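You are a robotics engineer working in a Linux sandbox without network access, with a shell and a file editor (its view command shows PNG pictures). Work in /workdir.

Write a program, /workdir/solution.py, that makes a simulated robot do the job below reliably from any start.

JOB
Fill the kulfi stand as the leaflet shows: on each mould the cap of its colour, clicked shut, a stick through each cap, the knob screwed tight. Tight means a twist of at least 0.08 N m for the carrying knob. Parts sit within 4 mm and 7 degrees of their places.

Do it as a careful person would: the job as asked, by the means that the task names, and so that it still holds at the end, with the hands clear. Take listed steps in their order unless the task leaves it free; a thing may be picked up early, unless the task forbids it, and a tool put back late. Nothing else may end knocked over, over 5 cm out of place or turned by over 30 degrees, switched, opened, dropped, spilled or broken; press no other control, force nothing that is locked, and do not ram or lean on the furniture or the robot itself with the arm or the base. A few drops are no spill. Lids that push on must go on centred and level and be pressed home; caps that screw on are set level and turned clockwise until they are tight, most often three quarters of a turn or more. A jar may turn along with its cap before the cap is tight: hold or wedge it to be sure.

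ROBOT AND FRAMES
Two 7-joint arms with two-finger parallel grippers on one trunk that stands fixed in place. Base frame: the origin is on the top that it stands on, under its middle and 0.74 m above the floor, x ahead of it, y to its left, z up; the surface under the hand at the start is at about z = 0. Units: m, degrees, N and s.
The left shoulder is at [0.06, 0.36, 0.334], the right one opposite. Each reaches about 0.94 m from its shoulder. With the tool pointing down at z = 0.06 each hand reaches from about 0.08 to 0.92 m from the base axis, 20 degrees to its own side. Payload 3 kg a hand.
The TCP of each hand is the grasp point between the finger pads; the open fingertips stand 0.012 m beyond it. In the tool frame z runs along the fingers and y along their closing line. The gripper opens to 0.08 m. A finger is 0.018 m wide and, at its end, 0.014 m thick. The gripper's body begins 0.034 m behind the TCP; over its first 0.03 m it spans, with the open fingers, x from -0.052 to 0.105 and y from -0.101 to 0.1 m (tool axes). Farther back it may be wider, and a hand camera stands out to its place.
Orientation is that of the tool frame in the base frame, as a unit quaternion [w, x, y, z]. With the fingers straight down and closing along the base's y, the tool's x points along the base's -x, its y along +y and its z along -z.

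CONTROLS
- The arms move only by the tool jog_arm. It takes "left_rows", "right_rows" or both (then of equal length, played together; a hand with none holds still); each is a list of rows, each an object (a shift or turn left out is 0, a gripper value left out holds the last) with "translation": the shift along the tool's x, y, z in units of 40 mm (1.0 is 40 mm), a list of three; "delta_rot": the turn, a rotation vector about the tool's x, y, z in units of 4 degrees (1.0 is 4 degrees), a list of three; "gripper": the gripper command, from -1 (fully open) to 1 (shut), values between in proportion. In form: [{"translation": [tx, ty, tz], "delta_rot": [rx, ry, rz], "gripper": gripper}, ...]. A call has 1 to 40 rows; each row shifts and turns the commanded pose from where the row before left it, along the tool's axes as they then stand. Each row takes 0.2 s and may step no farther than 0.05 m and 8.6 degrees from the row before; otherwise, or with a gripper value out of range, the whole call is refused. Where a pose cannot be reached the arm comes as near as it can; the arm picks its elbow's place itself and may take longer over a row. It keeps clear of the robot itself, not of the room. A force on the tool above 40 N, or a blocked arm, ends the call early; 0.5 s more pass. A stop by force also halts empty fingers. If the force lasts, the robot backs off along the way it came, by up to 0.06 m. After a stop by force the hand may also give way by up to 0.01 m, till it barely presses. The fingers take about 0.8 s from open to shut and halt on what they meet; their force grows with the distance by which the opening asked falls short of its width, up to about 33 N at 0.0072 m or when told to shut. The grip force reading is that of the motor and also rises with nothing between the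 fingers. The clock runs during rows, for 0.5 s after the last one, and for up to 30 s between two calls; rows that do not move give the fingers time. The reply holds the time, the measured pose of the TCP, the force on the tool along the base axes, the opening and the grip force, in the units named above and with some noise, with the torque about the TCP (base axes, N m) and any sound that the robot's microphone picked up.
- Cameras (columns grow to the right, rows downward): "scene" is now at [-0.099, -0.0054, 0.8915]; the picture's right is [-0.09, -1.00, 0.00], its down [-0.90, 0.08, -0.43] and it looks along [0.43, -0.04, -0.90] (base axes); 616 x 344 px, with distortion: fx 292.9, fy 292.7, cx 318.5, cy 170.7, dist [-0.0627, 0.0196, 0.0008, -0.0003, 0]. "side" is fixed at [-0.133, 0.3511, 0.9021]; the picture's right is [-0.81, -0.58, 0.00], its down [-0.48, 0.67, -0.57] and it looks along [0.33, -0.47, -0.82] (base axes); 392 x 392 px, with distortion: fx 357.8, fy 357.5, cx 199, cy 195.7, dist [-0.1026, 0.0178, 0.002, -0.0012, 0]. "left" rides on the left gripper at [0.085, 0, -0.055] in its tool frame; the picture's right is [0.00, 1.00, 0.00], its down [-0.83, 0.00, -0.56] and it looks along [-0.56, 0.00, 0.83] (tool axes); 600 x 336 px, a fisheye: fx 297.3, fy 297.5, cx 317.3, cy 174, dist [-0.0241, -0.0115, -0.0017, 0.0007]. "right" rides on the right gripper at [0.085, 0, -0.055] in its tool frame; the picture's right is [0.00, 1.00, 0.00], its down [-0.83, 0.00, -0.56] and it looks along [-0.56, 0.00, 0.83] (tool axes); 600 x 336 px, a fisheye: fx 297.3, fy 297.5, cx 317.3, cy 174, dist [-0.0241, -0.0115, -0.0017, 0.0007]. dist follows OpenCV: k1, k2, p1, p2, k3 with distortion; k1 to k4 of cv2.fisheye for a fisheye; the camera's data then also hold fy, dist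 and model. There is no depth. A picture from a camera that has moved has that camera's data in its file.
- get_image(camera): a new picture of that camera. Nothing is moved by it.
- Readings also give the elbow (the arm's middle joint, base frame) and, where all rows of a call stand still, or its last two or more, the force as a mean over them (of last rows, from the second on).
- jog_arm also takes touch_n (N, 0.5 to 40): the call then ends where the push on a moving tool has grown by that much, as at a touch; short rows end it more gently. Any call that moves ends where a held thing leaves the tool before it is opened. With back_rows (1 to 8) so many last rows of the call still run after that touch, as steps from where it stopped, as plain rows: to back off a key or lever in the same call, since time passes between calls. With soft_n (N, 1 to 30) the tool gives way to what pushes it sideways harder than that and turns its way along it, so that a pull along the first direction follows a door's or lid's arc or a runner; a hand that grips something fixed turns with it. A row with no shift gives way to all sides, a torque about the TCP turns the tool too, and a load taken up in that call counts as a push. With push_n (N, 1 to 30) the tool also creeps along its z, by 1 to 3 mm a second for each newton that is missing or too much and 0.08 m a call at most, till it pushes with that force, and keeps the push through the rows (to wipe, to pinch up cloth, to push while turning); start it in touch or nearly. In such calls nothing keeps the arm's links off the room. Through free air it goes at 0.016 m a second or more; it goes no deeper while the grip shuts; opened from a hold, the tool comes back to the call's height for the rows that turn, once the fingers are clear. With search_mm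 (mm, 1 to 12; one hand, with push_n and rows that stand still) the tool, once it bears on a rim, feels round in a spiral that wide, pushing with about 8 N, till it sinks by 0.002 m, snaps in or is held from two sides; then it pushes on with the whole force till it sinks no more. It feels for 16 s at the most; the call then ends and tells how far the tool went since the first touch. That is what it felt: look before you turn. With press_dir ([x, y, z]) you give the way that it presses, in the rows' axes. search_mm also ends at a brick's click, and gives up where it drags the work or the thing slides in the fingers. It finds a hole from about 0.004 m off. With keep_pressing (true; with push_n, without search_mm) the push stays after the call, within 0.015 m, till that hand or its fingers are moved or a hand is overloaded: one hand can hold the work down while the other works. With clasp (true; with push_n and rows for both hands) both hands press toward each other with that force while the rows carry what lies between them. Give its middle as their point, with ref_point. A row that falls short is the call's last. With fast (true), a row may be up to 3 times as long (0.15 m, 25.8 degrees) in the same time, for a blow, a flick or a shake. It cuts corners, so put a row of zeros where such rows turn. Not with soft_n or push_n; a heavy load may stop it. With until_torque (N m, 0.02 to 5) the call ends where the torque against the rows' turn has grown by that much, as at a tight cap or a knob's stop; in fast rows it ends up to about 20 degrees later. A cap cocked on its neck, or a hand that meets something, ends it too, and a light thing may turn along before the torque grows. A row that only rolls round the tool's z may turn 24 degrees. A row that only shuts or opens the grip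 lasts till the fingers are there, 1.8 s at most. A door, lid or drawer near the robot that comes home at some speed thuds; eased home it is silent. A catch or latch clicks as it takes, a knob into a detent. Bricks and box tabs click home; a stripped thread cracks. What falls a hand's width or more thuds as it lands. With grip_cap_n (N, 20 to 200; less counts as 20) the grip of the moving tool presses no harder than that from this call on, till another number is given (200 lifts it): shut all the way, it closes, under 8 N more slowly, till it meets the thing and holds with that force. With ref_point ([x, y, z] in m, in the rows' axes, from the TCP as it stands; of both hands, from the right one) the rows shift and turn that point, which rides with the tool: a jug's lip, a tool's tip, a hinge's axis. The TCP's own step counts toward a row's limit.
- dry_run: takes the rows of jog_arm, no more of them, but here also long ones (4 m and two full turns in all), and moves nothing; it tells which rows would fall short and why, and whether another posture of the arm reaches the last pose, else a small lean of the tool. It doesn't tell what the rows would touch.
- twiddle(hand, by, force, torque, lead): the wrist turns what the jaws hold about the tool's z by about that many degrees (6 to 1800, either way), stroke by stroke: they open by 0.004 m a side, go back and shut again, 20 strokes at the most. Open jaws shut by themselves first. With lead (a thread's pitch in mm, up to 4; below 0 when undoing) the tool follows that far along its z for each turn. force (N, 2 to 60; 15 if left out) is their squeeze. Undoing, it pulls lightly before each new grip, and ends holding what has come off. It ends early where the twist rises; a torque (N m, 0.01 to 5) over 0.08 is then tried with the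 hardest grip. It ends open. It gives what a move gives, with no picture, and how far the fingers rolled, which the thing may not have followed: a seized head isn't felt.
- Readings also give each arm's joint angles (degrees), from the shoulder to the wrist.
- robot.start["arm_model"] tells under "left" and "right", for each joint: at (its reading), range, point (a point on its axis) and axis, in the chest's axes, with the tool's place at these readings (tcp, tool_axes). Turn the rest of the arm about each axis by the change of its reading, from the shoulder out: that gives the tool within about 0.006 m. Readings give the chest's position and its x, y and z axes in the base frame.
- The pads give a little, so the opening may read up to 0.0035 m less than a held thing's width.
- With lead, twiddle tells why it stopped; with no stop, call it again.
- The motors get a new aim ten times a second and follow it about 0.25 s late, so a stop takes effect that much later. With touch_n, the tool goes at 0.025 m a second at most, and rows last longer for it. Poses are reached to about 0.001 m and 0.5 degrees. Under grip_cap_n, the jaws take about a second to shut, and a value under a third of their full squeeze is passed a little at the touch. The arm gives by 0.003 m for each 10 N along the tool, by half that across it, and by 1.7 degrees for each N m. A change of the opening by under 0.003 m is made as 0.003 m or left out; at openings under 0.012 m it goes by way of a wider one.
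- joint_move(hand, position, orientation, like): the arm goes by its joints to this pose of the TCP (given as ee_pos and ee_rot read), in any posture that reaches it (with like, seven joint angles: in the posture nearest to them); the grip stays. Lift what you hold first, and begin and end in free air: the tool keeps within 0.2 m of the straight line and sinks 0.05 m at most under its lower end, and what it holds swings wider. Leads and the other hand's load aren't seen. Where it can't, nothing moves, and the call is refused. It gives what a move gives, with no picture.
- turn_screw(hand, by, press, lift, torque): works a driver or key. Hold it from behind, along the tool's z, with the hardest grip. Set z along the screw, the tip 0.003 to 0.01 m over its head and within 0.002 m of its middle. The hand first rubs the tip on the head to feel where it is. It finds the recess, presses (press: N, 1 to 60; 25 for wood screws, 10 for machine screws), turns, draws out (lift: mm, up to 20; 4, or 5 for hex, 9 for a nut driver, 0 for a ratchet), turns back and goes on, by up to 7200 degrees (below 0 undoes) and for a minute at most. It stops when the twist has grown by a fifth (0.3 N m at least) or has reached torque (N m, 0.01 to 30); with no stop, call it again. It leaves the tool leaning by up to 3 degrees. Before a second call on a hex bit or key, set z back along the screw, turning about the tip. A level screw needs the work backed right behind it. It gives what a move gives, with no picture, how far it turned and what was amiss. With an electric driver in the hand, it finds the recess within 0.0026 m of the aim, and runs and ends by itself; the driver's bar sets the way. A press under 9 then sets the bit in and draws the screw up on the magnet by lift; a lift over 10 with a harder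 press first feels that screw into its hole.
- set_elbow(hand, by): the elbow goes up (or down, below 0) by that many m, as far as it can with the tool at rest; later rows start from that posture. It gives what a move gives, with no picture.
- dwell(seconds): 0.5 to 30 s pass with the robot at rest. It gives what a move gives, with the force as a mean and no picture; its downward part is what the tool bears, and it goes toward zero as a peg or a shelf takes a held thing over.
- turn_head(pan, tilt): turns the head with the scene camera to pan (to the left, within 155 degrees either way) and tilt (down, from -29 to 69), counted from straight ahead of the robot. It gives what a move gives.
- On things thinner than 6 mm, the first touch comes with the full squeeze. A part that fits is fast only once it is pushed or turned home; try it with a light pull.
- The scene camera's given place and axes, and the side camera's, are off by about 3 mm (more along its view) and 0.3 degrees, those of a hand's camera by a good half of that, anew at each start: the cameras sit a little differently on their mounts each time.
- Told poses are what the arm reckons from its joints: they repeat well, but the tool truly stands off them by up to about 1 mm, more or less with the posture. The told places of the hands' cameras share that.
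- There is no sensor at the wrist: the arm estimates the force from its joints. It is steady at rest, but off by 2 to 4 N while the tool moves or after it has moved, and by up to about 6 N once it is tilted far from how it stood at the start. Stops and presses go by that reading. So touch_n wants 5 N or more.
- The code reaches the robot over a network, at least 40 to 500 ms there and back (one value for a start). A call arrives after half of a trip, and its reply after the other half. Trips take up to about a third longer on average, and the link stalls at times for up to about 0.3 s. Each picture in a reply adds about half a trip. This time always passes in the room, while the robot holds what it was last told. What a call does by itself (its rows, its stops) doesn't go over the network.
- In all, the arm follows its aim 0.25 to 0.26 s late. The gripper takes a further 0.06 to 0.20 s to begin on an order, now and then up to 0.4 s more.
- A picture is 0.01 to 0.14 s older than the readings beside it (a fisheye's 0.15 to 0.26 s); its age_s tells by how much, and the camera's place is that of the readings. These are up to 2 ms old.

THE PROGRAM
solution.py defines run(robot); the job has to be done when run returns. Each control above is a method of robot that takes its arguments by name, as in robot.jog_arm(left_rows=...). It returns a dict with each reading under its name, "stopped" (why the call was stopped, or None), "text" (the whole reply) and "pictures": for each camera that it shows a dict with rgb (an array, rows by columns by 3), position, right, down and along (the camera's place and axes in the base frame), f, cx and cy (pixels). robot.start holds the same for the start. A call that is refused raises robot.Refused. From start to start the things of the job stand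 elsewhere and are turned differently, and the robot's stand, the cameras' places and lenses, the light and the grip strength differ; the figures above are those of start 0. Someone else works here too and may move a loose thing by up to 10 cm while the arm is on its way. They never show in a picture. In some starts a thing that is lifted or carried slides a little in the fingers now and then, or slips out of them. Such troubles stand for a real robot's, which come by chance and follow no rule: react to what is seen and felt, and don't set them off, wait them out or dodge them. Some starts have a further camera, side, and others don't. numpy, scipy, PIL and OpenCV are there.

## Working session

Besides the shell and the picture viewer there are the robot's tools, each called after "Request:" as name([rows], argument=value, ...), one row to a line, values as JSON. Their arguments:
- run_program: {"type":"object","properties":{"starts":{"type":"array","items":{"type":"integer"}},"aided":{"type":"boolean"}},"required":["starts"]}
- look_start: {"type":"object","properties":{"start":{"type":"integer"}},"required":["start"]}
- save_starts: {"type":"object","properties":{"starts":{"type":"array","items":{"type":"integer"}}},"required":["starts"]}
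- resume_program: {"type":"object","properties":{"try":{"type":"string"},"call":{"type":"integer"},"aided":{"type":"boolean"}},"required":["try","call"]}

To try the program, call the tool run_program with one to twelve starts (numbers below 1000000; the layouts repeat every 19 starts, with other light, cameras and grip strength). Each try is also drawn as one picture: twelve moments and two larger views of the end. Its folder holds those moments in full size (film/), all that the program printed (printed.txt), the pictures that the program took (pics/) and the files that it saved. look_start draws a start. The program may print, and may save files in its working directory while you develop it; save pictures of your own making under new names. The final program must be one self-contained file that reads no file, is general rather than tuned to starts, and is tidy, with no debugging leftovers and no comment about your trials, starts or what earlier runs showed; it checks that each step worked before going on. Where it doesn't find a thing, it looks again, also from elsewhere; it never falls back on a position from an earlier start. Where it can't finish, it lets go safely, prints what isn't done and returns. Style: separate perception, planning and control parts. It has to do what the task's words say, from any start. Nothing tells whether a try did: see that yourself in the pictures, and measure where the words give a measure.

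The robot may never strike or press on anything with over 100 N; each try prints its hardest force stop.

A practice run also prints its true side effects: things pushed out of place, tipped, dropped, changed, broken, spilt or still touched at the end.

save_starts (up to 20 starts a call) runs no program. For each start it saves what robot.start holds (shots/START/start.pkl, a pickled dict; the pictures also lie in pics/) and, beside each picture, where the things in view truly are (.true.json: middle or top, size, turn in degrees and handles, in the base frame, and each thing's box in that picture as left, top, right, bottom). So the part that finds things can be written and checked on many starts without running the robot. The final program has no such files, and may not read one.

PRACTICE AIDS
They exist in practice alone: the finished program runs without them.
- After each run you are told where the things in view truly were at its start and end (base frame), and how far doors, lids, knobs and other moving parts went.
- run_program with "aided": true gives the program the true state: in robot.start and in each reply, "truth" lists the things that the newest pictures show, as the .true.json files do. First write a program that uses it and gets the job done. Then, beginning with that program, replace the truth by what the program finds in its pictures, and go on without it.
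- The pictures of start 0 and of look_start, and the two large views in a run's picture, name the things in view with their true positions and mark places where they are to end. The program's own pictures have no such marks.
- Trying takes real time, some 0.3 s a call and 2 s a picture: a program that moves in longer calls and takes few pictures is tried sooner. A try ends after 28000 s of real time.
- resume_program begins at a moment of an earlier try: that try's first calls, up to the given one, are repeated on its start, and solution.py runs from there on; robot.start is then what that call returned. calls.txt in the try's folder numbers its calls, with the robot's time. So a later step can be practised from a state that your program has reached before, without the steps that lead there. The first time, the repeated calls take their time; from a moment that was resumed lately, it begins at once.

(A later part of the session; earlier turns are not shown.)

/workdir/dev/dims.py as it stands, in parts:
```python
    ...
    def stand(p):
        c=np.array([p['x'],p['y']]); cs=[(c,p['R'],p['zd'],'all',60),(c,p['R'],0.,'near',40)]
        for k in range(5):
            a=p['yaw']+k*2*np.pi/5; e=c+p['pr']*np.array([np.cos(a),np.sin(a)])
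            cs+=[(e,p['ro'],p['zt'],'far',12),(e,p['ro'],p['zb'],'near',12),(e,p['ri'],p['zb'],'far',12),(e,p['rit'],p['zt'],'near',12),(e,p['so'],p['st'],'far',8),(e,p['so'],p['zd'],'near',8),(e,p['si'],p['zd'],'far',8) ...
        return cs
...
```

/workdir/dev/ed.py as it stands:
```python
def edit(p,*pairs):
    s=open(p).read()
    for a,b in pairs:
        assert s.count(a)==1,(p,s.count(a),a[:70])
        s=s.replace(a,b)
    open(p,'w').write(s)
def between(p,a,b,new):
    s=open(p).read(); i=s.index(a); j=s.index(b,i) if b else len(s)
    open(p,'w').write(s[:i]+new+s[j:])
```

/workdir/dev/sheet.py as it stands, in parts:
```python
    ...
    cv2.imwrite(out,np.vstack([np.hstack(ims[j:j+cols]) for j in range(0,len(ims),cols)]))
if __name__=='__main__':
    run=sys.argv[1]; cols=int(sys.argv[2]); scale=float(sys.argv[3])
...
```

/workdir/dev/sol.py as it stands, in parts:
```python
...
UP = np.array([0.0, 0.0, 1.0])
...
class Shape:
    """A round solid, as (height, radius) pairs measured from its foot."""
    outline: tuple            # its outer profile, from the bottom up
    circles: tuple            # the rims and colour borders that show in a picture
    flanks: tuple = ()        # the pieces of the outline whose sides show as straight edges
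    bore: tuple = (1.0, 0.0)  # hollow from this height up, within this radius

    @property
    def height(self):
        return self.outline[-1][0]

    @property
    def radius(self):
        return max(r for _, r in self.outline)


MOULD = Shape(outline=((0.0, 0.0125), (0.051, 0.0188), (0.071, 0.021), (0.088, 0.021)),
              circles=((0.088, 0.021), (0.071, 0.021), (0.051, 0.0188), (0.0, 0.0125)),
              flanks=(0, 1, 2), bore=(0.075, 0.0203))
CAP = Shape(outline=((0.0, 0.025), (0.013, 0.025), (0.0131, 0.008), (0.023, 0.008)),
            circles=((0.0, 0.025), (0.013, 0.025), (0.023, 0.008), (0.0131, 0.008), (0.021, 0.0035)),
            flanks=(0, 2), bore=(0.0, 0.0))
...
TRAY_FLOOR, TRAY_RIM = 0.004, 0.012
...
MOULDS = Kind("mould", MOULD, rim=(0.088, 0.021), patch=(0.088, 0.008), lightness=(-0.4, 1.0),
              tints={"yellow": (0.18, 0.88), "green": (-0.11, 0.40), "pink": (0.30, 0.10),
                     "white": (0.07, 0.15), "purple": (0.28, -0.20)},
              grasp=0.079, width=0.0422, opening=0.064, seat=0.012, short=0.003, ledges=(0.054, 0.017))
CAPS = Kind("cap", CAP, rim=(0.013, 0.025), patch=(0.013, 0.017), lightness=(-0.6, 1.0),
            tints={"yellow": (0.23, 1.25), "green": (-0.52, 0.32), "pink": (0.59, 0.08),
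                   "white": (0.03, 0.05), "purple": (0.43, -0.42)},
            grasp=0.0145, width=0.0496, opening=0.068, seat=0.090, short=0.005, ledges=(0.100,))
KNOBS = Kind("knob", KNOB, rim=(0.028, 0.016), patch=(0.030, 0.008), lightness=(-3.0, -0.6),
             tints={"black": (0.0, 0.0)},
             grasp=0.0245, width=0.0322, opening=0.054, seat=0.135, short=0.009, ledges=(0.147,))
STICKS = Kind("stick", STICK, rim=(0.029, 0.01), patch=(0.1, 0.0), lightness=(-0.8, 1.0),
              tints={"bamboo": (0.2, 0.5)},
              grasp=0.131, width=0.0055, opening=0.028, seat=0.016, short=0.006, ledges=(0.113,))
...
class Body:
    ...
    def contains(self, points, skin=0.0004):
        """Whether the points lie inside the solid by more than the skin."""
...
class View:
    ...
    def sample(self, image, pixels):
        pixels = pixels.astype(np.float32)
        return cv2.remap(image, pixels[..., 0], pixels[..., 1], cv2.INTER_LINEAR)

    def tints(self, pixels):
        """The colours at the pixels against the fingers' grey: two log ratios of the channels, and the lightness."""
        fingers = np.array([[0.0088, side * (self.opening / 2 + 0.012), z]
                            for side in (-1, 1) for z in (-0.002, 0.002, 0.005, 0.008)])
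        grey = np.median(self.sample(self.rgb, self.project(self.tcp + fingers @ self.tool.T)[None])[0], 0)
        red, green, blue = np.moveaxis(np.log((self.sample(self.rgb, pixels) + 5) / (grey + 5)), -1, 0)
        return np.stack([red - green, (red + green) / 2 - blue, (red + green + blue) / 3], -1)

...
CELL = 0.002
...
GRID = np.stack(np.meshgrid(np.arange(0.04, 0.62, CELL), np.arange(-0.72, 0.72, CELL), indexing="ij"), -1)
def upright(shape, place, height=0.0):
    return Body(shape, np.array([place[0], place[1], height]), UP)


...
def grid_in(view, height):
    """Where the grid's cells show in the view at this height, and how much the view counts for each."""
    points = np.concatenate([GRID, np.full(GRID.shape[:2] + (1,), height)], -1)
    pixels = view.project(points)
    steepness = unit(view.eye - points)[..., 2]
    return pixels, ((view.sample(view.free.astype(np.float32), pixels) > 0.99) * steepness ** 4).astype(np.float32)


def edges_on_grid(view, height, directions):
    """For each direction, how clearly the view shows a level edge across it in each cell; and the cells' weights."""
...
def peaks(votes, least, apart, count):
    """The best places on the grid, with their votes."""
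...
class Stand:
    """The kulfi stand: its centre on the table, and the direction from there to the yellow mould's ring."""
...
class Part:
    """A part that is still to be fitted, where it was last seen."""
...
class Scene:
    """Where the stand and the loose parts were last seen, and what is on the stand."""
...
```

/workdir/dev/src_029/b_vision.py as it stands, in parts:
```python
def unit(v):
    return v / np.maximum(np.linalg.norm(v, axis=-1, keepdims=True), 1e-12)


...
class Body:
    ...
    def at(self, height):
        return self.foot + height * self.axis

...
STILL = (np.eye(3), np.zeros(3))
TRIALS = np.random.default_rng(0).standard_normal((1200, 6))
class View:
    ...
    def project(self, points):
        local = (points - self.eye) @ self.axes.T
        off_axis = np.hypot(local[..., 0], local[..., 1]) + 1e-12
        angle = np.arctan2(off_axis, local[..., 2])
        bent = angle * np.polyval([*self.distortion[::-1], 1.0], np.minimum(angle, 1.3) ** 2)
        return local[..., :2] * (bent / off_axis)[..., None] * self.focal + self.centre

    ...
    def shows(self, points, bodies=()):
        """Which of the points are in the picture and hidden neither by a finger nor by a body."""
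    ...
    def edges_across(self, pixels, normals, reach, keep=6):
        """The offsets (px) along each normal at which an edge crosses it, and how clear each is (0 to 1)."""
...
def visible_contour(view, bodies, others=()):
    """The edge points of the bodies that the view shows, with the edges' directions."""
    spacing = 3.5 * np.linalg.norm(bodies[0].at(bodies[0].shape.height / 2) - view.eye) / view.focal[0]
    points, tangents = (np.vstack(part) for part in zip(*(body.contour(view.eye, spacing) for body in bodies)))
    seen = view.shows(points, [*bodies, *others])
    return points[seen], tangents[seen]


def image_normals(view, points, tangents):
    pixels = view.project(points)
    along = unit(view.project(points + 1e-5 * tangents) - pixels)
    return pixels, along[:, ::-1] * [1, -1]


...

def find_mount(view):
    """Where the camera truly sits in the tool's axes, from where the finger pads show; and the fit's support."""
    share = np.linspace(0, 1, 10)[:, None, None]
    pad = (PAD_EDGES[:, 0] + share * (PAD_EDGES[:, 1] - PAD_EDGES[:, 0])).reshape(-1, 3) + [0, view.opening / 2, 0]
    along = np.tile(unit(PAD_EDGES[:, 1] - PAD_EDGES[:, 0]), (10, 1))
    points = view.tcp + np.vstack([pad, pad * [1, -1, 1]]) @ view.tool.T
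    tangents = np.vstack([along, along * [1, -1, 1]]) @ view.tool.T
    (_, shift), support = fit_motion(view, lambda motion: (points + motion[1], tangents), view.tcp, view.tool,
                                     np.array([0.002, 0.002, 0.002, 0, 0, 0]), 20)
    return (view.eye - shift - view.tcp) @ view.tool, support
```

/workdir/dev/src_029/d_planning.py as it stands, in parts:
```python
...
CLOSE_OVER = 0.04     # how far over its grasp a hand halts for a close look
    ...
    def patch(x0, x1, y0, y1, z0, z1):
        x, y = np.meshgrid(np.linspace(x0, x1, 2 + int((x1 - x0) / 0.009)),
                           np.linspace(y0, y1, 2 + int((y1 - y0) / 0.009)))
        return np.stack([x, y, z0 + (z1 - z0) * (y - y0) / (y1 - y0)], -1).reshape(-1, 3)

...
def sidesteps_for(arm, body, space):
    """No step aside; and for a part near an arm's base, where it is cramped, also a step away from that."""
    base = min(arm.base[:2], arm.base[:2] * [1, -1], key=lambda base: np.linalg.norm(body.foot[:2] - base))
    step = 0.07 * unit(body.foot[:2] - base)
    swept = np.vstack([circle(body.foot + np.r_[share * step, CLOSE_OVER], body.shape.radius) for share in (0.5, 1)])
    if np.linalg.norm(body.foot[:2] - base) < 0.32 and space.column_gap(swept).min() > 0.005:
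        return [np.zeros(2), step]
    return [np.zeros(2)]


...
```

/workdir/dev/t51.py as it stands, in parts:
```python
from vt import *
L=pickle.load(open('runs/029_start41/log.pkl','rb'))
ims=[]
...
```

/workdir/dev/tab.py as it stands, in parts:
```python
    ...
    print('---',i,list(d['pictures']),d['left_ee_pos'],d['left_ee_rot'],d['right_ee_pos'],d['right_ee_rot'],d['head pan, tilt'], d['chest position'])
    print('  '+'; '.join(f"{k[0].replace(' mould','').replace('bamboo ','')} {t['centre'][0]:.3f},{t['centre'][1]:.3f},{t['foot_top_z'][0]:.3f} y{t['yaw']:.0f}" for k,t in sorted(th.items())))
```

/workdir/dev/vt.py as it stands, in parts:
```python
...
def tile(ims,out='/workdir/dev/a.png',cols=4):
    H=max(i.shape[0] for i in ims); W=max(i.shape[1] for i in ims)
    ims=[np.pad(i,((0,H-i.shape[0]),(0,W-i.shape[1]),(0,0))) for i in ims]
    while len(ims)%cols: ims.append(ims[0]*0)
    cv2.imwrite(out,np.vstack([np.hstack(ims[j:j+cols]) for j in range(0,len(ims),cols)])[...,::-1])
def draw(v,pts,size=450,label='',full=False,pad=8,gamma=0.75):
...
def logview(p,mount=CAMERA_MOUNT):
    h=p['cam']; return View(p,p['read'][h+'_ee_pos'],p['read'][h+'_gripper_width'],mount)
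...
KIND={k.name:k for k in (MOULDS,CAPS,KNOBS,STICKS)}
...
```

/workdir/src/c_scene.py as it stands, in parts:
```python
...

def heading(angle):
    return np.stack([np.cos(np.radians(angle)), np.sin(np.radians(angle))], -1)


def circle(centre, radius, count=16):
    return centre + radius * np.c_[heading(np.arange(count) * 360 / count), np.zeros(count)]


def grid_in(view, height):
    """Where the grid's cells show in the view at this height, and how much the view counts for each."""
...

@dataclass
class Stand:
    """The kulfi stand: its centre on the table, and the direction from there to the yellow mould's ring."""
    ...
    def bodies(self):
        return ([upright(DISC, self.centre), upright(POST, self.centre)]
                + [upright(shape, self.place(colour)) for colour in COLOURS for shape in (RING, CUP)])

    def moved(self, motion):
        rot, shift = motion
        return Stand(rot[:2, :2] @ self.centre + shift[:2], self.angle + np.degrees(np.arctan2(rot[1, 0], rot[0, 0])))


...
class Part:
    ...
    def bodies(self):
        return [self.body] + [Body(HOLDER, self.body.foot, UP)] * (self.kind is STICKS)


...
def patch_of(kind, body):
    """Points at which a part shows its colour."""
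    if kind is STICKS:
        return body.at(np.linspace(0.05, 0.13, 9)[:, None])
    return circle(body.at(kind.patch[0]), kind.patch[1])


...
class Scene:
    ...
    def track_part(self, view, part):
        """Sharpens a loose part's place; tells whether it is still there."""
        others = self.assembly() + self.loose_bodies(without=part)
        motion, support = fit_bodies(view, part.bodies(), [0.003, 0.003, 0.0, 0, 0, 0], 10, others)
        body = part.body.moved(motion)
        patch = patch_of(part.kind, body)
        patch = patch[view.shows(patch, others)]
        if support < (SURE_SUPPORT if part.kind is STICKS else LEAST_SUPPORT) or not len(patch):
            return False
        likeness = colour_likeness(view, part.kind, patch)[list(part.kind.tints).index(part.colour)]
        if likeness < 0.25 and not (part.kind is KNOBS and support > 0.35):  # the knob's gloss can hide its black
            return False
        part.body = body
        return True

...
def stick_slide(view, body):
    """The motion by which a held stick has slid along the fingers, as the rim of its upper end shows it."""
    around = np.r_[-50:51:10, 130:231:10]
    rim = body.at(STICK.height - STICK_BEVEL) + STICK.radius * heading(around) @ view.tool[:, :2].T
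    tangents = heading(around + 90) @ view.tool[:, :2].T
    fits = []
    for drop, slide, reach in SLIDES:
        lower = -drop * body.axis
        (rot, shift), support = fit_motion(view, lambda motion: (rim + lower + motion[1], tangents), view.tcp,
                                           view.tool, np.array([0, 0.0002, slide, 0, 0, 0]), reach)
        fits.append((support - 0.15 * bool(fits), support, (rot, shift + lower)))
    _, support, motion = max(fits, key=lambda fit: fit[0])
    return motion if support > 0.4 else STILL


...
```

```bash
cd /workdir; export OMP_NUM_THREADS=1 OPENBLAS_NUM_THREADS=1; cat > dev/t52.py <<'E'
from vt import *
ims=[]
for d in sorted(glob.glob('/workdir/runs/030*')):
    L=pickle.load(open(d+'/log.pkl','rb'))
    P=[p for p in L if p['tag'].startswith('fallen')][:6]
    V=[logview(p,p['mount']) for p in P]
    acc=0;W=0
    for v in V:
        px,w=grid_in(v,0.015); w=w**6; acc=acc+v.sample(v.rgb,px)*w[...,None]; W=W+w
    im=(255*((acc/(W[...,None]+1e-9))/255).clip(0,1)**0.7).astype(np.uint8)[::-1,::-1][:,60:-60]
    im=np.ascontiguousarray(cv2.resize(im,None,fx=1.3,fy=1.3)[:330]); cv2.putText(im,d[-7:],(3,14),0,0.5,(255,255,0)); ims.append(im)
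    T=pickle.load(open(d+'/end_truth.pkl','rb'))
    print(d[-7:],[(t['name'].replace('mould cap','cap').replace('bamboo ',''),t['centre'][2],t['tilt']) for t in T if t['tilt']>4 or ('cap' in t['name'] and t['centre'][2]>0.02)])
tile(ims,cols=2)
E
python3 dev/t52.py
```

```text
start20 [('mango mould', 0.021, 83), ('stick', 0.013, 85), ('stick', 0.012, 86), ('purple cap', 0.028, 110)]
start22 [('stick', 0.007, 90), ('stick', 0.02, 79), ('yellow cap', 0.026, 29), ('white cap', 0.016, 180)]
start24 [('stick', 0.012, 86), ('stick', 0.007, 90), ('purple cap', 0.016, 180)]
start25 [('stick', 0.011, 96), ('pista mould', 0.021, 83), ('stick', 0.013, 85), ('rose mould', 0.021, 83), ('malai mould', 0.021, 83)]
start28 [('stick', 0.009, 95), ('stick', 0.012, 97), ('purple cap', -0.728, 180)]
start31 [('stick', 0.014, 81), ('rose mould', 0.021, 83), ('malai mould', 0.026, 76), ('stick', 0.007, 90)]
start38 [('stick', 0.014, 99), ('pista mould', 0.021, 83), ('stick', 0.003, 90), ('rose mould', 0.021, 83), ('malai mould', 0.021, 83), ('yellow cap', 0.016, 172)]
start41 [('stick', 0.003, 90), ('rose mould', 0.047, 142), ('stick', 0.014, 99), ('malai mould', 0.021, 83)]
start44 [('mango mould', 0.021, 83), ('stick', 0.003, 90), ('rose mould', 0.017, 83), ('malai mould', 0.021, 83), ('stick', 0.007, 90), ('jamun mould', 0.021, 83)]
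start47 [('stick', 0.007, 90), ('pista mould', 0.021, 83), ('jamun mould', 0.021, 83), ('stick', 0.031, 111), ('purple cap', 0.026, 29)]
```

View /workdir/dev/a.png

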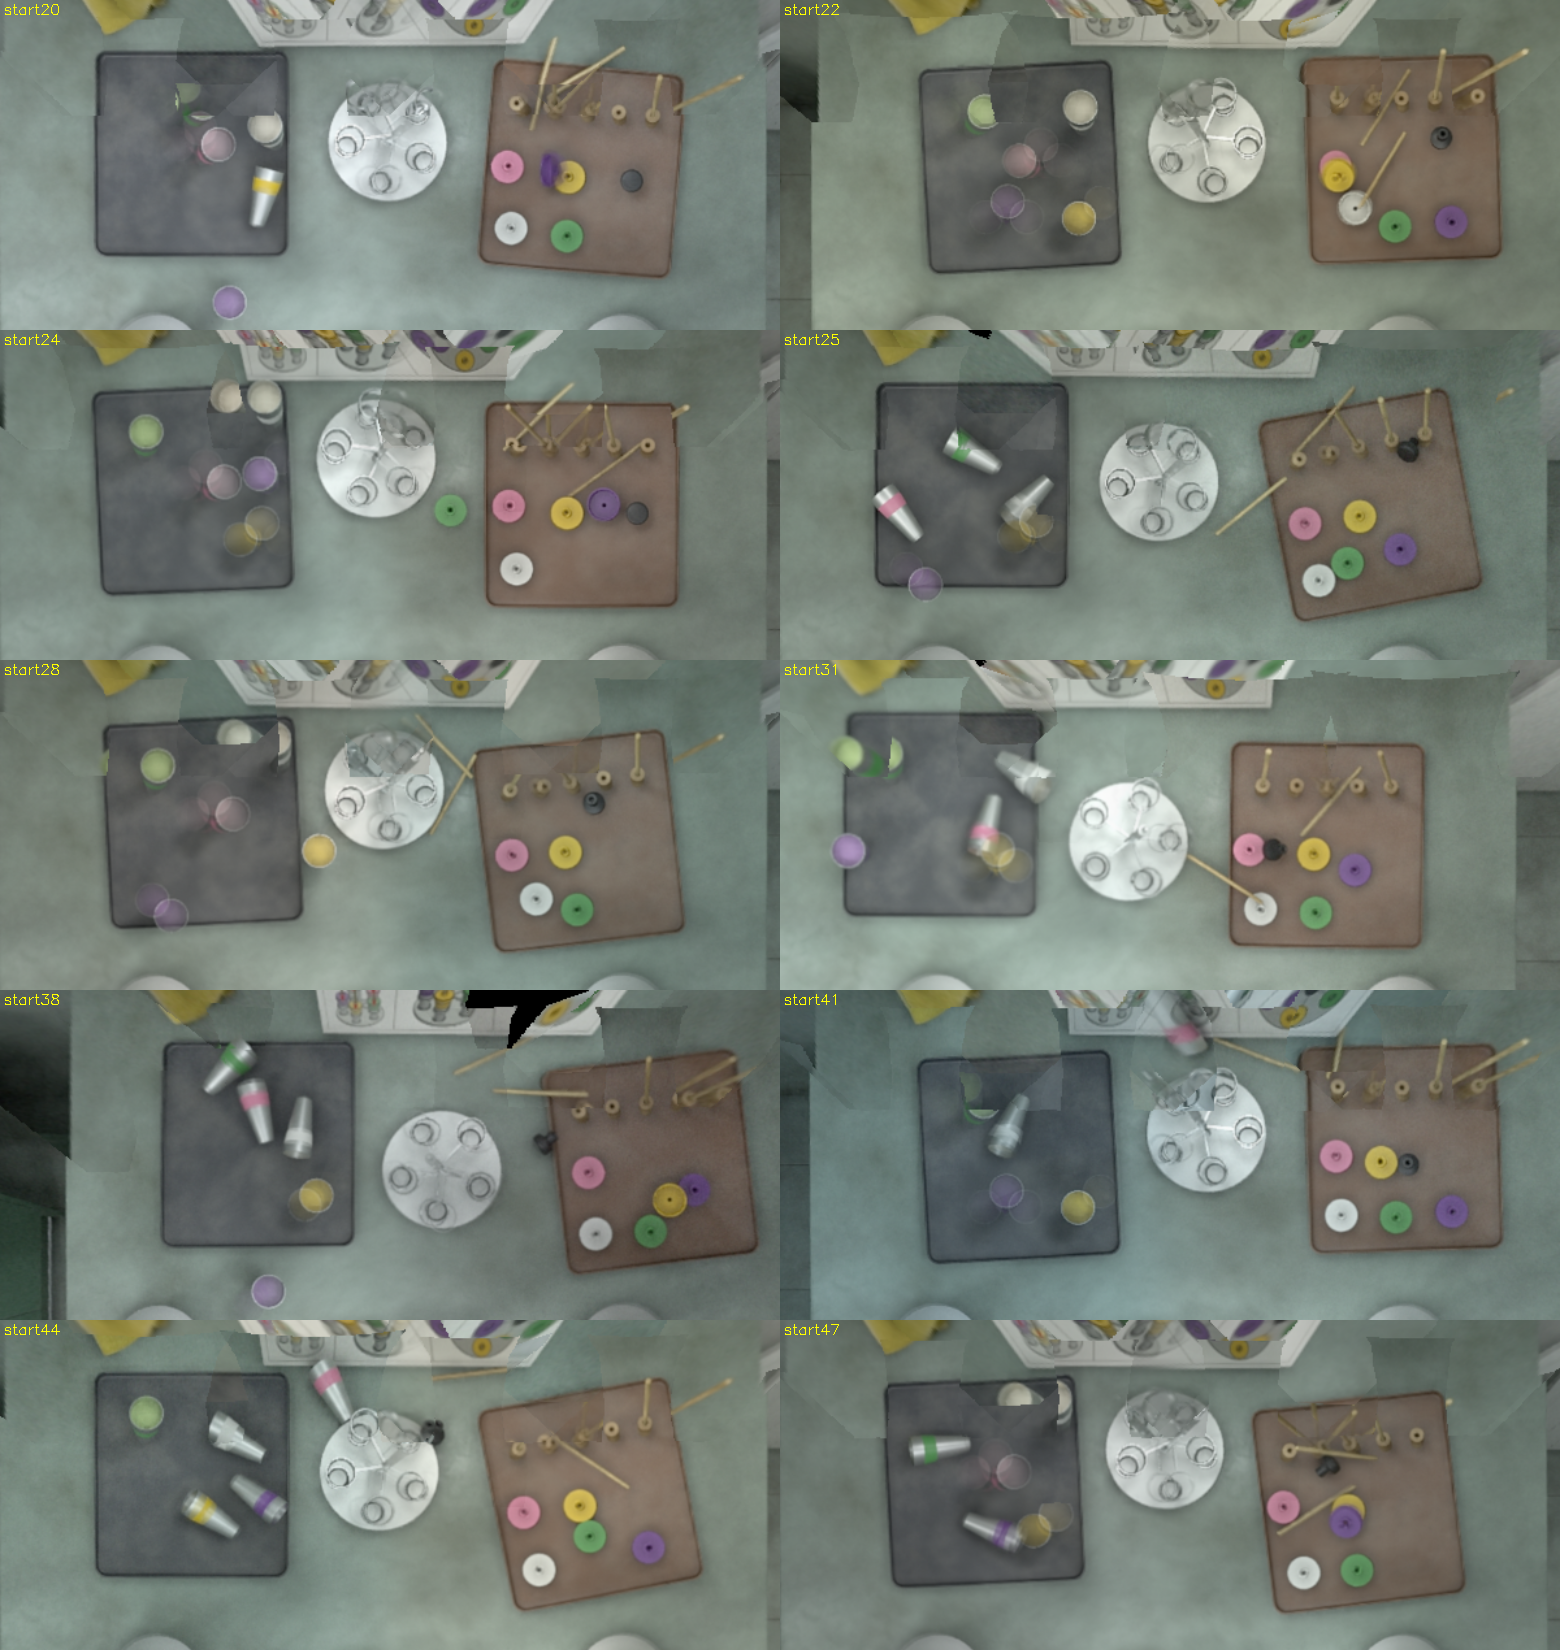

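```bash
cd /workdir; export OMP_NUM_THREADS=1 OPENBLAS_NUM_THREADS=1; python3 - <<'E'
import sys; sys.path.insert(0,'dev')
from ed import *
p='src/b_vision.py'
edit(p,
('''    def moved(self, motion):
        rot, shift = motion
        return Body(self.shape, rot @ self.foot + shift, rot @ self.axis)
''','''    @property
    def tilt(self):
        return np.degrees(np.arccos(np.clip(self.axis[2], -1, 1)))

    def ring(self, height, radius):
        """Points on a circle round the axis."""
        side = unit(np.cross(self.axis, np.eye(3)[np.abs(self.axis).argmin()]))
        return self.at(height) + radius * heading(np.arange(0, 360, 22.5)) @ [side, np.cross(self.axis, side)]

    def moved(self, motion):
        rot, shift = motion
        return Body(self.shape, rot @ self.foot + shift, rot @ self.axis)
'''),
('''@dataclass
class Body:''','''def heading(angle):
    return np.stack([np.cos(np.radians(angle)), np.sin(np.radians(angle))], -1)


@dataclass
class Body:'''))
between(p,'def image_normals(','def find_mount(','''def edge_readings(view, points, tangents, reach):
    """For contour points: how many pixels each moves across its edge per metre, and the edges found beside it."""
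    pixels = view.project(points)
    normals = unit(view.project(points + 1e-5 * tangents) - pixels)[:, ::-1] * [1, -1]
    pull = np.stack([((view.project(points + 1e-5 * axis) - pixels) * normals).sum(1) / 1e-5 for axis in np.eye(3)], 1)
    return points, pull, *view.edges_across(pixels, normals, reach)


def fit_motion(views, contour, pivot, frame, spread, reach):
    """The rigid motion that lays a contour onto the pictures' edges, and the share of it that they bear out.

    contour(view, motion) gives points and directions. spread tells how far the motion is expected to go: three
    shifts along the frame's axes (m) and three turns about them through the pivot (degrees). The search
    begins reach pixels wide and narrows down.
    """
    scale = np.r_[spread[:3], np.radians(spread[3:])]
    state, motion, support = np.zeros(6), STILL, 0.0
    widths = [w for w in (3.0, 1.6, 0.9) if w <= reach / 3.5] + [0.6, 0.6]
    for width in widths:
        contours = [(view, *contour(view, motion)) for view in views]
        readings = [edge_readings(*each, reach) for each in contours if len(each[1]) >= 12]
        if not readings:
            return motion, 0.0
        points, pull, offsets, clarity = (np.vstack(part) for part in zip(*readings))
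        lever = points - (motion[0] @ pivot + motion[1])
        jacobian = np.hstack([pull @ frame, np.cross(lever, pull) @ frame]) * scale
        weight = 60.0 / len(points)
        step = np.zeros(6)
        if width > 0.6:
            stiffness = jacobian.T @ jacobian / len(points) / (0.4 * reach) ** 2 + np.eye(6) / 1.5 ** 2
            trials = np.vstack([step, TRIALS @ np.linalg.cholesky(np.linalg.inv(stiffness)).T * (scale > 0)])
            miss = ((trials @ jacobian.T)[..., None] - offsets).astype(np.float32) / width
            score = (clarity * np.maximum(1 - miss ** 2 / 6, 0) ** 3).max(2).sum(1)
            step = trials[np.argmax(weight * score - 0.5 * ((state + trials) ** 2).sum(1))]
        for _ in range(4):
            miss = offsets - (jacobian @ step)[:, None]
            match = clarity * np.exp(-0.5 * (miss / width) ** 2)
            miss = np.take_along_axis(miss, match.argmax(1)[:, None], 1)[:, 0]
            trust = match.max(1) * weight / width ** 2
            step = step + np.linalg.solve(jacobian.T @ (jacobian * trust[:, None]) + np.eye(6),
                                          jacobian.T @ (trust * miss) - state - step)
        state = state + step
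        rot = Rotation.from_rotvec(frame @ (state * scale)[3:]).as_matrix()
        motion = rot, pivot + frame @ (state * scale)[:3] - rot @ pivot
        support, reach = match.max(1).mean(), max(2.5 * width, 2.0)
    return motion, support


def fit_bodies(views, bodies, spread, reach, others=(), pivot=None, frame=np.eye(3)):
    """Fits bodies that move as one; gives their motion and the share of their contour that is borne out."""
    def contour(view, motion):
        return visible_contour(view, [body.moved(motion) for body in bodies], others)

    return fit_motion(views, contour, bodies[0].foot if pivot is None else pivot, frame, np.array(spread), reach)


''')
edit(p,('''fit_motion(view, lambda motion: (points + motion[1], tangents), view.tcp, view.tool,
''','''fit_motion([view], lambda _, motion: (points + motion[1], tangents), view.tcp, view.tool,
'''))
p='src/c_scene.py'
s=open(p).read().replace('fit_bodies(view, ','fit_bodies([view], '); open(p,'w').write(s)
edit(p,('''fit_motion(view, lambda motion: (rim + lower + motion[1], tangents), view.tcp,
''','''fit_motion([view], lambda _, motion: (rim + lower + motion[1], tangents), view.tcp,
'''),
('''def heading(angle):
    return np.stack([np.cos(np.radians(angle)), np.sin(np.radians(angle))], -1)


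def circle(centre, radius, count=16):
    return centre + radius * np.c_[heading(np.arange(count) * 360 / count), np.zeros(count)]


''',''),
('''circle(body.at(kind.patch[0]), kind.patch[1])''','''body.ring(*kind.patch)'''))
edit('src/d_planning.py',('''np.vstack([circle(body.foot + np.r_[share * step, CLOSE_OVER], body.shape.radius) for share in (0.5, 1)])''',
'''np.vstack([body.ring(0.0, body.shape.radius) + np.r_[share * step, CLOSE_OVER] for share in (0.5, 1)])'''))
E
cat > dev/t53.py <<'E'
from vt import *
# close crops of fallen parts in the best survey view
ims=[]
for d in sorted(glob.glob('/workdir/runs/030*')):
    L=pickle.load(open(d+'/log.pkl','rb'))
    P=[p for p in L if p['tag'].startswith('fallen')][:6]
    V=[logview(p,p['mount']) for p in P]
    T=pickle.load(open(d+'/end_truth.pkl','rb'))
    for t in T:
        if t['tilt']>4 and 'stick' not in t['name'] and t['centre'][2]>0:
            c=np.array(t['centre']); v=max(V,key=lambda v:v.shows(c[None])[0]*unit(v.eye-c)[2])
            ims.append(draw(v,[c[None]],220,t['name'][:12]+' %d'%t['tilt'],pad=42))
tile(ims,cols=7)
E
python3 dev/t53.py
```

```text
(no output)
```

View /workdir/dev/a.png

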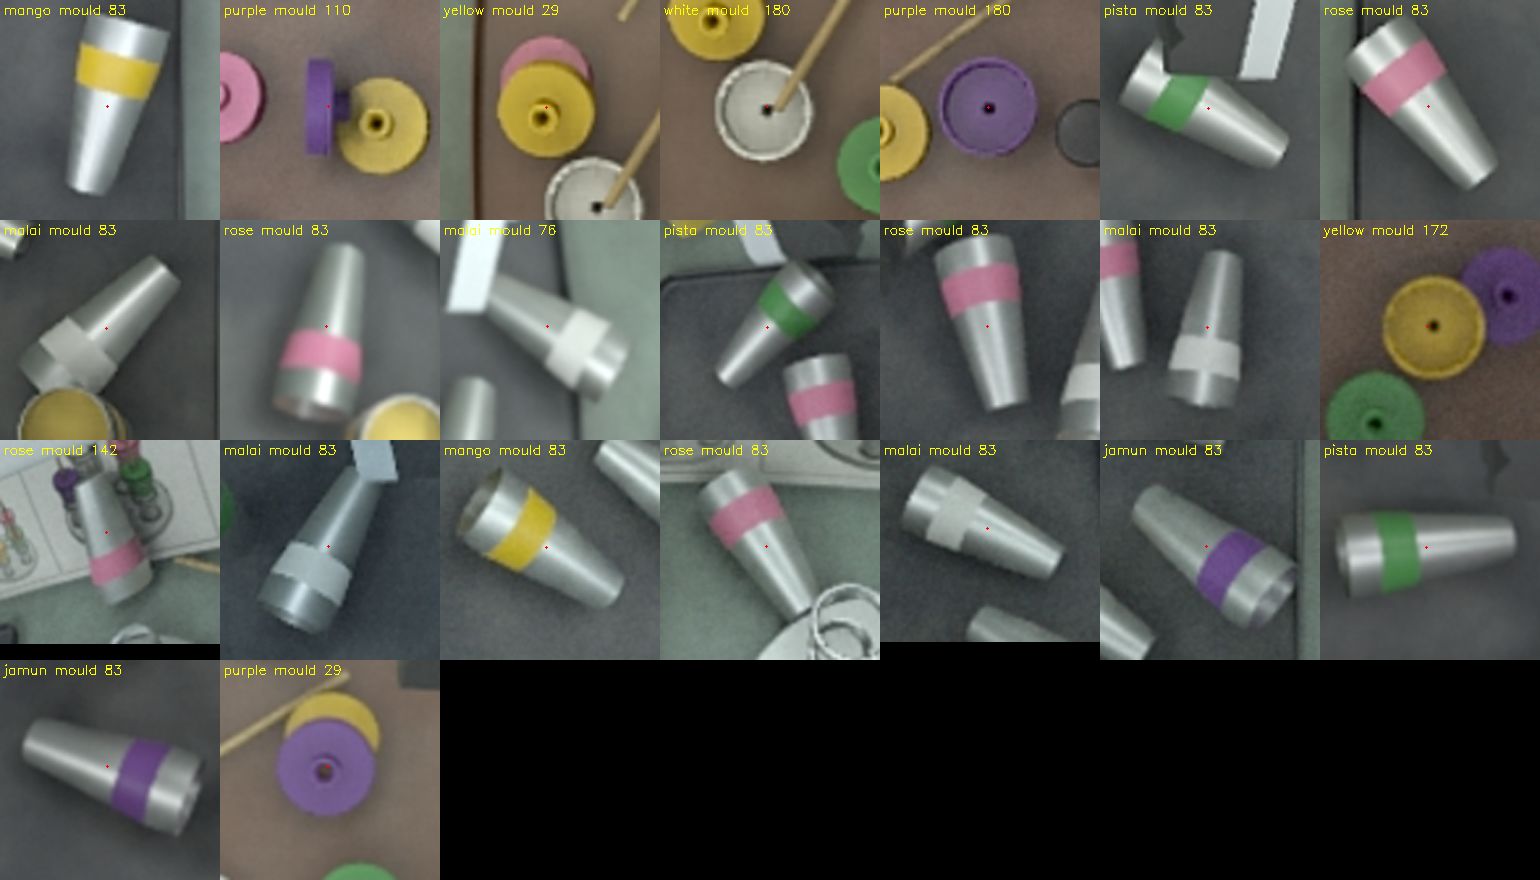

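```bash
cd /workdir; export OMP_NUM_THREADS=1 OPENBLAS_NUM_THREADS=1; cat > dev/fall.py <<'E'
from vt import *
LEVELS = np.arange(0.006, 0.04, 0.008)
DIRECTIONS = heading(np.arange(0, 180, 12))
TILTS={MOULDS:(83,),CAPS:(29,100,180),KNOBS:(65,90,180),STICKS:(90,)}
LABEL={MOULDS:(0.061,0.01),CAPS:(0.007,0.015),KNOBS:(0.024,0.007),STICKS:None}
def resting(shape, place, tilt, bearing, floor):
    cos, sin = heading(tilt)
    axis = np.r_[sin * heading(bearing), cos]
    lift = max(radius * sin - height * cos for height, radius in shape.outline)
    return Body(shape, np.r_[place - axis[:2] * shape.height / 2, floor + lift], axis)
def edge_volume(views):
    volume = []
    for height in LEVELS:
        total, weights = 0.0, 0.1
        for view in views:
            edges, weight = edges_on_grid(view, height, DIRECTIONS)
            total, weights = total + weight * np.array([cv2.dilate(edge, np.ones((3, 3))) for edge in edges]), weights + weight
        volume.append(total / weights)
    return volume
def gathered(maps, offsets):
    return sum(np.roll(each, -np.round(offset[:2] / CELL).astype(int), (0, 1)) for each, offset in zip(maps, offsets)) / len(offsets)
def outline_votes(volume, body):
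    points, tangents = body.contour(UP, 0.006)
    seen = ~body.contains(points[:, None] + np.arange(0, 0.05, 0.002)[:, None] * UP).any(1) & (np.abs(tangents[:,2])<0.9)
    levels = np.abs(points[seen, 2:] - LEVELS).argmin(1)
    directions = np.abs(tangents[seen, :2] @ DIRECTIONS.T).argmin(1)
    return gathered([volume[i][j] for i, j in zip(levels, directions)], points[seen])
def ridge_map(views,height):
    votes, weights = np.zeros((2, *GRID.shape[:2]), np.float32)
    for view in views:
        yellow = cv2.GaussianBlur(view.rgb @ np.float32([1, 1, -2]), (0, 0), 1.0)
        ridge = cv2.morphologyEx(yellow, cv2.MORPH_TOPHAT, cv2.getStructuringElement(cv2.MORPH_ELLIPSE, (17, 17)))
        ridge = ridge ** 2 / (ridge ** 2 + 20 ** 2)
        pixels, weight = grid_in(view, height)
        votes += weight * view.sample(ridge, pixels); weights += weight
    return votes/(weights+0.1)
def label_of(kind,body):
    return body.at(np.linspace(0.01,0.13,9)[:,None]) if kind is STICKS else body.ring(*LABEL[kind])
def guesses(views,volume,kind,known):
    out=[]; free=GRID[...,0]<0.57
    for body in known: free=free&(np.linalg.norm(GRID-body.at(body.shape.height/2)[:2],axis=2)>min(body.shape.radius,0.06)-0.01*(body.shape is CAP))
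    rid=ridge_map(views,0.01) if kind is STICKS else None
    for tilt in TILTS[kind]:
        bearings=[0.] if tilt==180 else np.arange(0,180,4.) if kind is STICKS else np.arange(0,360,10.) if kind is MOULDS else np.arange(0,360,20.)
        votes=[]
        for b in bearings:
            body=resting(kind.shape,np.zeros(2),tilt,b,TRAY_FLOOR)
            if kind is STICKS:
                pts=body.at(np.linspace(0,0.14,24)[:,None]); votes.append(np.sqrt(outline_votes(volume,body)*gathered([rid]*24,pts)))
            else: votes.append(outline_votes(volume,body))
        best=np.argmax(votes,0)
        for place,vote in peaks(np.max(votes,0)*free,0.3,0.03,6):
            out.append((vote,resting(kind.shape,place,tilt,bearings[best[tuple(np.round((place-GRID[0,0])/CELL).astype(int))]],TRAY_FLOOR)))
    return out
def steepest(views,point,known,count=3):
    w=np.array([view.shows(point[None],known)[0]*unit(view.eye-point)[2]**4 for view in views])
    return [views[i] for i in np.argsort(-w)[:count] if w[i]>0.25]
def frame_of(body):
    side=unit(np.cross(UP,body.axis)+[1e-6,0,0]); return np.c_[np.cross(side,UP),side,UP]
def refine(views,kind,body,known):
    mid=body.at(kind.shape.height/2); V=steepest(views,mid,known)
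    if not V: return body,0,V
    m,s=fit_bodies(V,[body],[0.006 if kind is STICKS else 0.003,0.002,0.003,6*(body.tilt>170),6,4],11,known,mid,frame_of(body))
    return body.moved(m),s,V
def data(d,k):
    L=pickle.load(open(d+'/log.pkl','rb'))
    P=[p for p in L if p['tag'].startswith('fallen')][6*k:6*k+6]
    V=[logview(p,p['mount']) for p in P]
    T=pickle.load(open(d+'/end_truth.pkl','rb'))
    sc=Scene(); sc.stand=Stand(*P[0]['scene']['stand'])
    return V,T,sc
if __name__=='__main__':
  ims=[]
  kind=KIND[sys.argv[1]]
  for d in sorted(glob.glob('/workdir/runs/030*')):
    V,T,sc=data(d,int(sys.argv[2])); t0=time.time()
    known=sc.stand.bodies()
    for t in T:
        k=CAPS if 'cap' in t['name'] else MOULDS if 'mould' in t['name'] else STICKS if 'stick' in t['name'] else None
        if k and t['tilt']<6: known+=Part(k,'',upright(k.shape,t['centre'],t['foot_top_z'][0])).bodies()
    vol=edge_volume(V); t1=time.time(); G=guesses(V,vol,kind,known); t2=time.time()
    R=[]
    for vote,b in G:
        b2,s,W=refine(V,kind,b,known)
        if not W: continue
        pts=label_of(kind,b2); tint=np.median([np.median(v.tints(v.project(pts)[None])[0],0) for v in W],0)
        c=b2.at(kind.shape.height/2); tr=min(T,key=lambda t:np.linalg.norm(c-t['centre'])); e=np.linalg.norm(c-tr['centre'])
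        R.append((s,f"v{vote:.2f} s{s:.2f} t{b.tilt:.0f}>{b2.tilt:.0f} {tint.round(2)}"+(f" ={tr['name'][:6]}{tr['tilt']} e{e*1000:.0f}" if e<0.015 else f' @{c.round(2)}'),b2,W))
    R.sort(key=lambda r:-r[0])
    print(d[-7:],'%.0f %.0f %.0f'%(t1-t0,t2-t1,time.time()-t2),[(t['name'][:6],t['tilt']) for t in T if t['tilt']>5 and t['name'].endswith(kind.name)],' | '.join(r[1] for r in R[:int(sys.argv[3])]))
    for r in R[:3]: ims.append(draw(r[3][0],[visible_contour(r[3][0],[r[2]])[0]],170,d[-2:]+' '+r[1][6:18],pad=12))
  tile(ims,cols=9)
E
python3 dev/fall.py mould 0 5
```

```text
start20 1 0 1 [('mango ', 83)] v0.78 s0.40 t83>85 [ 0.21  1.24 -0.43] =mango 83 e1 | v0.56 s0.22 t83>90 [ 0.01  0.04 -0.3 ] @[0.36 0.18 0.02] | v0.53 s0.17 t83>83 [-0.01  0.03 -0.59] @[0.42 0.07 0.02] | v0.55 s0.17 t83>76 [ 0.    0.04 -0.49] @[ 0.34 -0.02  0.02] | v0.53 s0.13 t83>87 [ 0.01  0.03 -0.31] @[0.34 0.04 0.02]
start22 1 0 1 [] v0.64 s0.24 t83>82 [ 0.04  0.07 -0.12] @[ 0.32 -0.29  0.02] | v0.59 s0.24 t83>82 [ 0.03  0.06 -0.1 ] @[ 0.31 -0.26  0.02] | v0.56 s0.19 t83>83 [ 0.04  0.07 -0.2 ] @[ 0.28 -0.31  0.02] | v0.59 s0.17 t83>91 [-0.    0.06 -0.49] @[ 0.42 -0.12  0.02] | v0.53 s0.16 t83>84 [ 0.02  0.05 -0.34] @[ 0.37 -0.12  0.02]
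start24 1 0 1 [] v0.56 s0.27 t83>75 [ 0.01  0.05 -0.53] @[0.46 0.07 0.02] | v0.52 s0.22 t83>87 [ 0.22  1.13 -0.45] @[ 0.35 -0.29  0.02] | v0.52 s0.18 t83>86 [ 0.01  0.05 -0.25] @[0.35 0.02 0.02] | v0.53 s0.14 t83>86 [-0.    0.04 -0.32] @[ 0.4  -0.04  0.02] | v0.52 s0.14 t83>79 [ 0.01  0.04 -0.32] @[0.38 0.07 0.02]
start25 1 0 1 [('pista ', 83), ('rose m', 83), ('malai ', 83)] v0.68 s0.42 t83>84 [-0.28  0.19 -0.7 ] =pista 83 e2 | v0.67 s0.41 t83>83 [ 0.03  0.06 -0.12] =malai 83 e2 | v0.71 s0.33 t83>78 [ 0.55  0.09 -0.23] =rose m83 e3 | v0.52 s0.25 t83>95 [-0.    0.04 -0.48] @[ 0.45 -0.01  0.02] | v0.53 s0.16 t83>85 [ 0.01  0.04 -0.42] @[ 0.32 -0.    0.02]
start28 1 0 1 [] v0.55 s0.19 t83>81 [ 0.02  0.05 -0.27] @[ 0.42 -0.08  0.02] | v0.52 s0.18 t83>84 [ 0.01  0.05 -0.25] @[0.35 0.02 0.02] | v0.56 s0.18 t83>80 [-0.02  0.06 -0.48] @[ 0.45 -0.05  0.02] | v0.53 s0.15 t83>81 [ 0.01  0.05 -0.41] @[ 0.36 -0.04  0.02] | v0.52 s0.14 t83>78 [ 0.04  0.06 -0.09] @[ 0.25 -0.25  0.02]
start31 1 0 1 [('rose m', 83), ('malai ', 76)] v0.63 s0.52 t83>76 [ 0.02  0.05 -0.13] =malai 76 e3 | v0.65 s0.35 t83>84 [ 0.58  0.1  -0.41] =rose m83 e2 | v0.59 s0.18 t83>82 [ 0.56  0.1  -0.46] @[ 0.33 -0.15  0.02] | v0.54 s0.17 t83>82 [ 0.02  0.05 -0.21] @[0.39 0.02 0.02] | v0.56 s0.15 t83>79 [-0.    0.05 -0.57] @[0.39 0.1  0.02]
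start38 1 0 1 [('pista ', 83), ('rose m', 83), ('malai ', 83)] v0.76 s0.50 t83>85 [ 0.03  0.06 -0.03] =malai 83 e3 | v0.62 s0.41 t83>84 [ 0.58  0.09 -0.3 ] =rose m83 e1 | v0.62 s0.30 t83>81 [-0.55  0.34 -0.91] =pista 83 e2 | v0.55 s0.23 t83>84 [ 0.02  0.04 -0.29] @[ 0.41 -0.08  0.02] | v0.54 s0.16 t83>83 [-0.01  0.03 -0.38] @[ 0.28 -0.1   0.02]
start41 1 0 1 [('rose m', 142), ('malai ', 83)] v0.73 s0.45 t83>84 [ 0.02  0.06 -0.15] =malai 83 e0 | v0.55 s0.25 t83>69 [-0.    0.04 -0.39] @[ 0.43 -0.12  0.02] | v0.50 s0.18 t83>88 [ 0.01  0.05 -0.33] @[ 0.46 -0.04  0.02] | v0.49 s0.15 t83>81 [ 0.23  1.3  -0.59] @[ 0.35 -0.35  0.02] | v0.50 s0.14 t83>87 [-0.    0.04 -0.3 ] @[ 0.35 -0.01  0.02]
start44 1 0 1 [('mango ', 83), ('rose m', 83), ('malai ', 83), ('jamun ', 83)] v0.74 s0.40 t83>83 [ 0.22  1.25 -0.51] =mango 83 e1 | v0.71 s0.40 t83>83 [ 0.44 -0.44 -0.77] =jamun 83 e2 | v0.63 s0.38 t83>82 [ 0.03  0.05 -0.01] =malai 83 e2 | v0.56 s0.35 t83>88 [ 0.54  0.09 -0.31] =rose m83 e2 | v0.55 s0.25 t83>83 [ 0.01  0.04 -0.35] @[0.48 0.06 0.02]
start47 1 0 1 [('pista ', 83), ('jamun ', 83)] v0.69 s0.41 t83>83 [ 0.41 -0.4  -0.84] =jamun 83 e2 | v0.63 s0.34 t83>83 [-0.49  0.3  -0.73] =pista 83 e1 | v0.53 s0.22 t83>79 [ 0.01  0.04 -0.26] @[0.35 0.03 0.02] | v0.56 s0.21 t83>82 [ 0.01  0.04 -0.2 ] @[0.37 0.06 0.02] | v0.54 s0.18 t83>84 [ 0.    0.05 -0.51] @[ 0.43 -0.06  0.02]
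```

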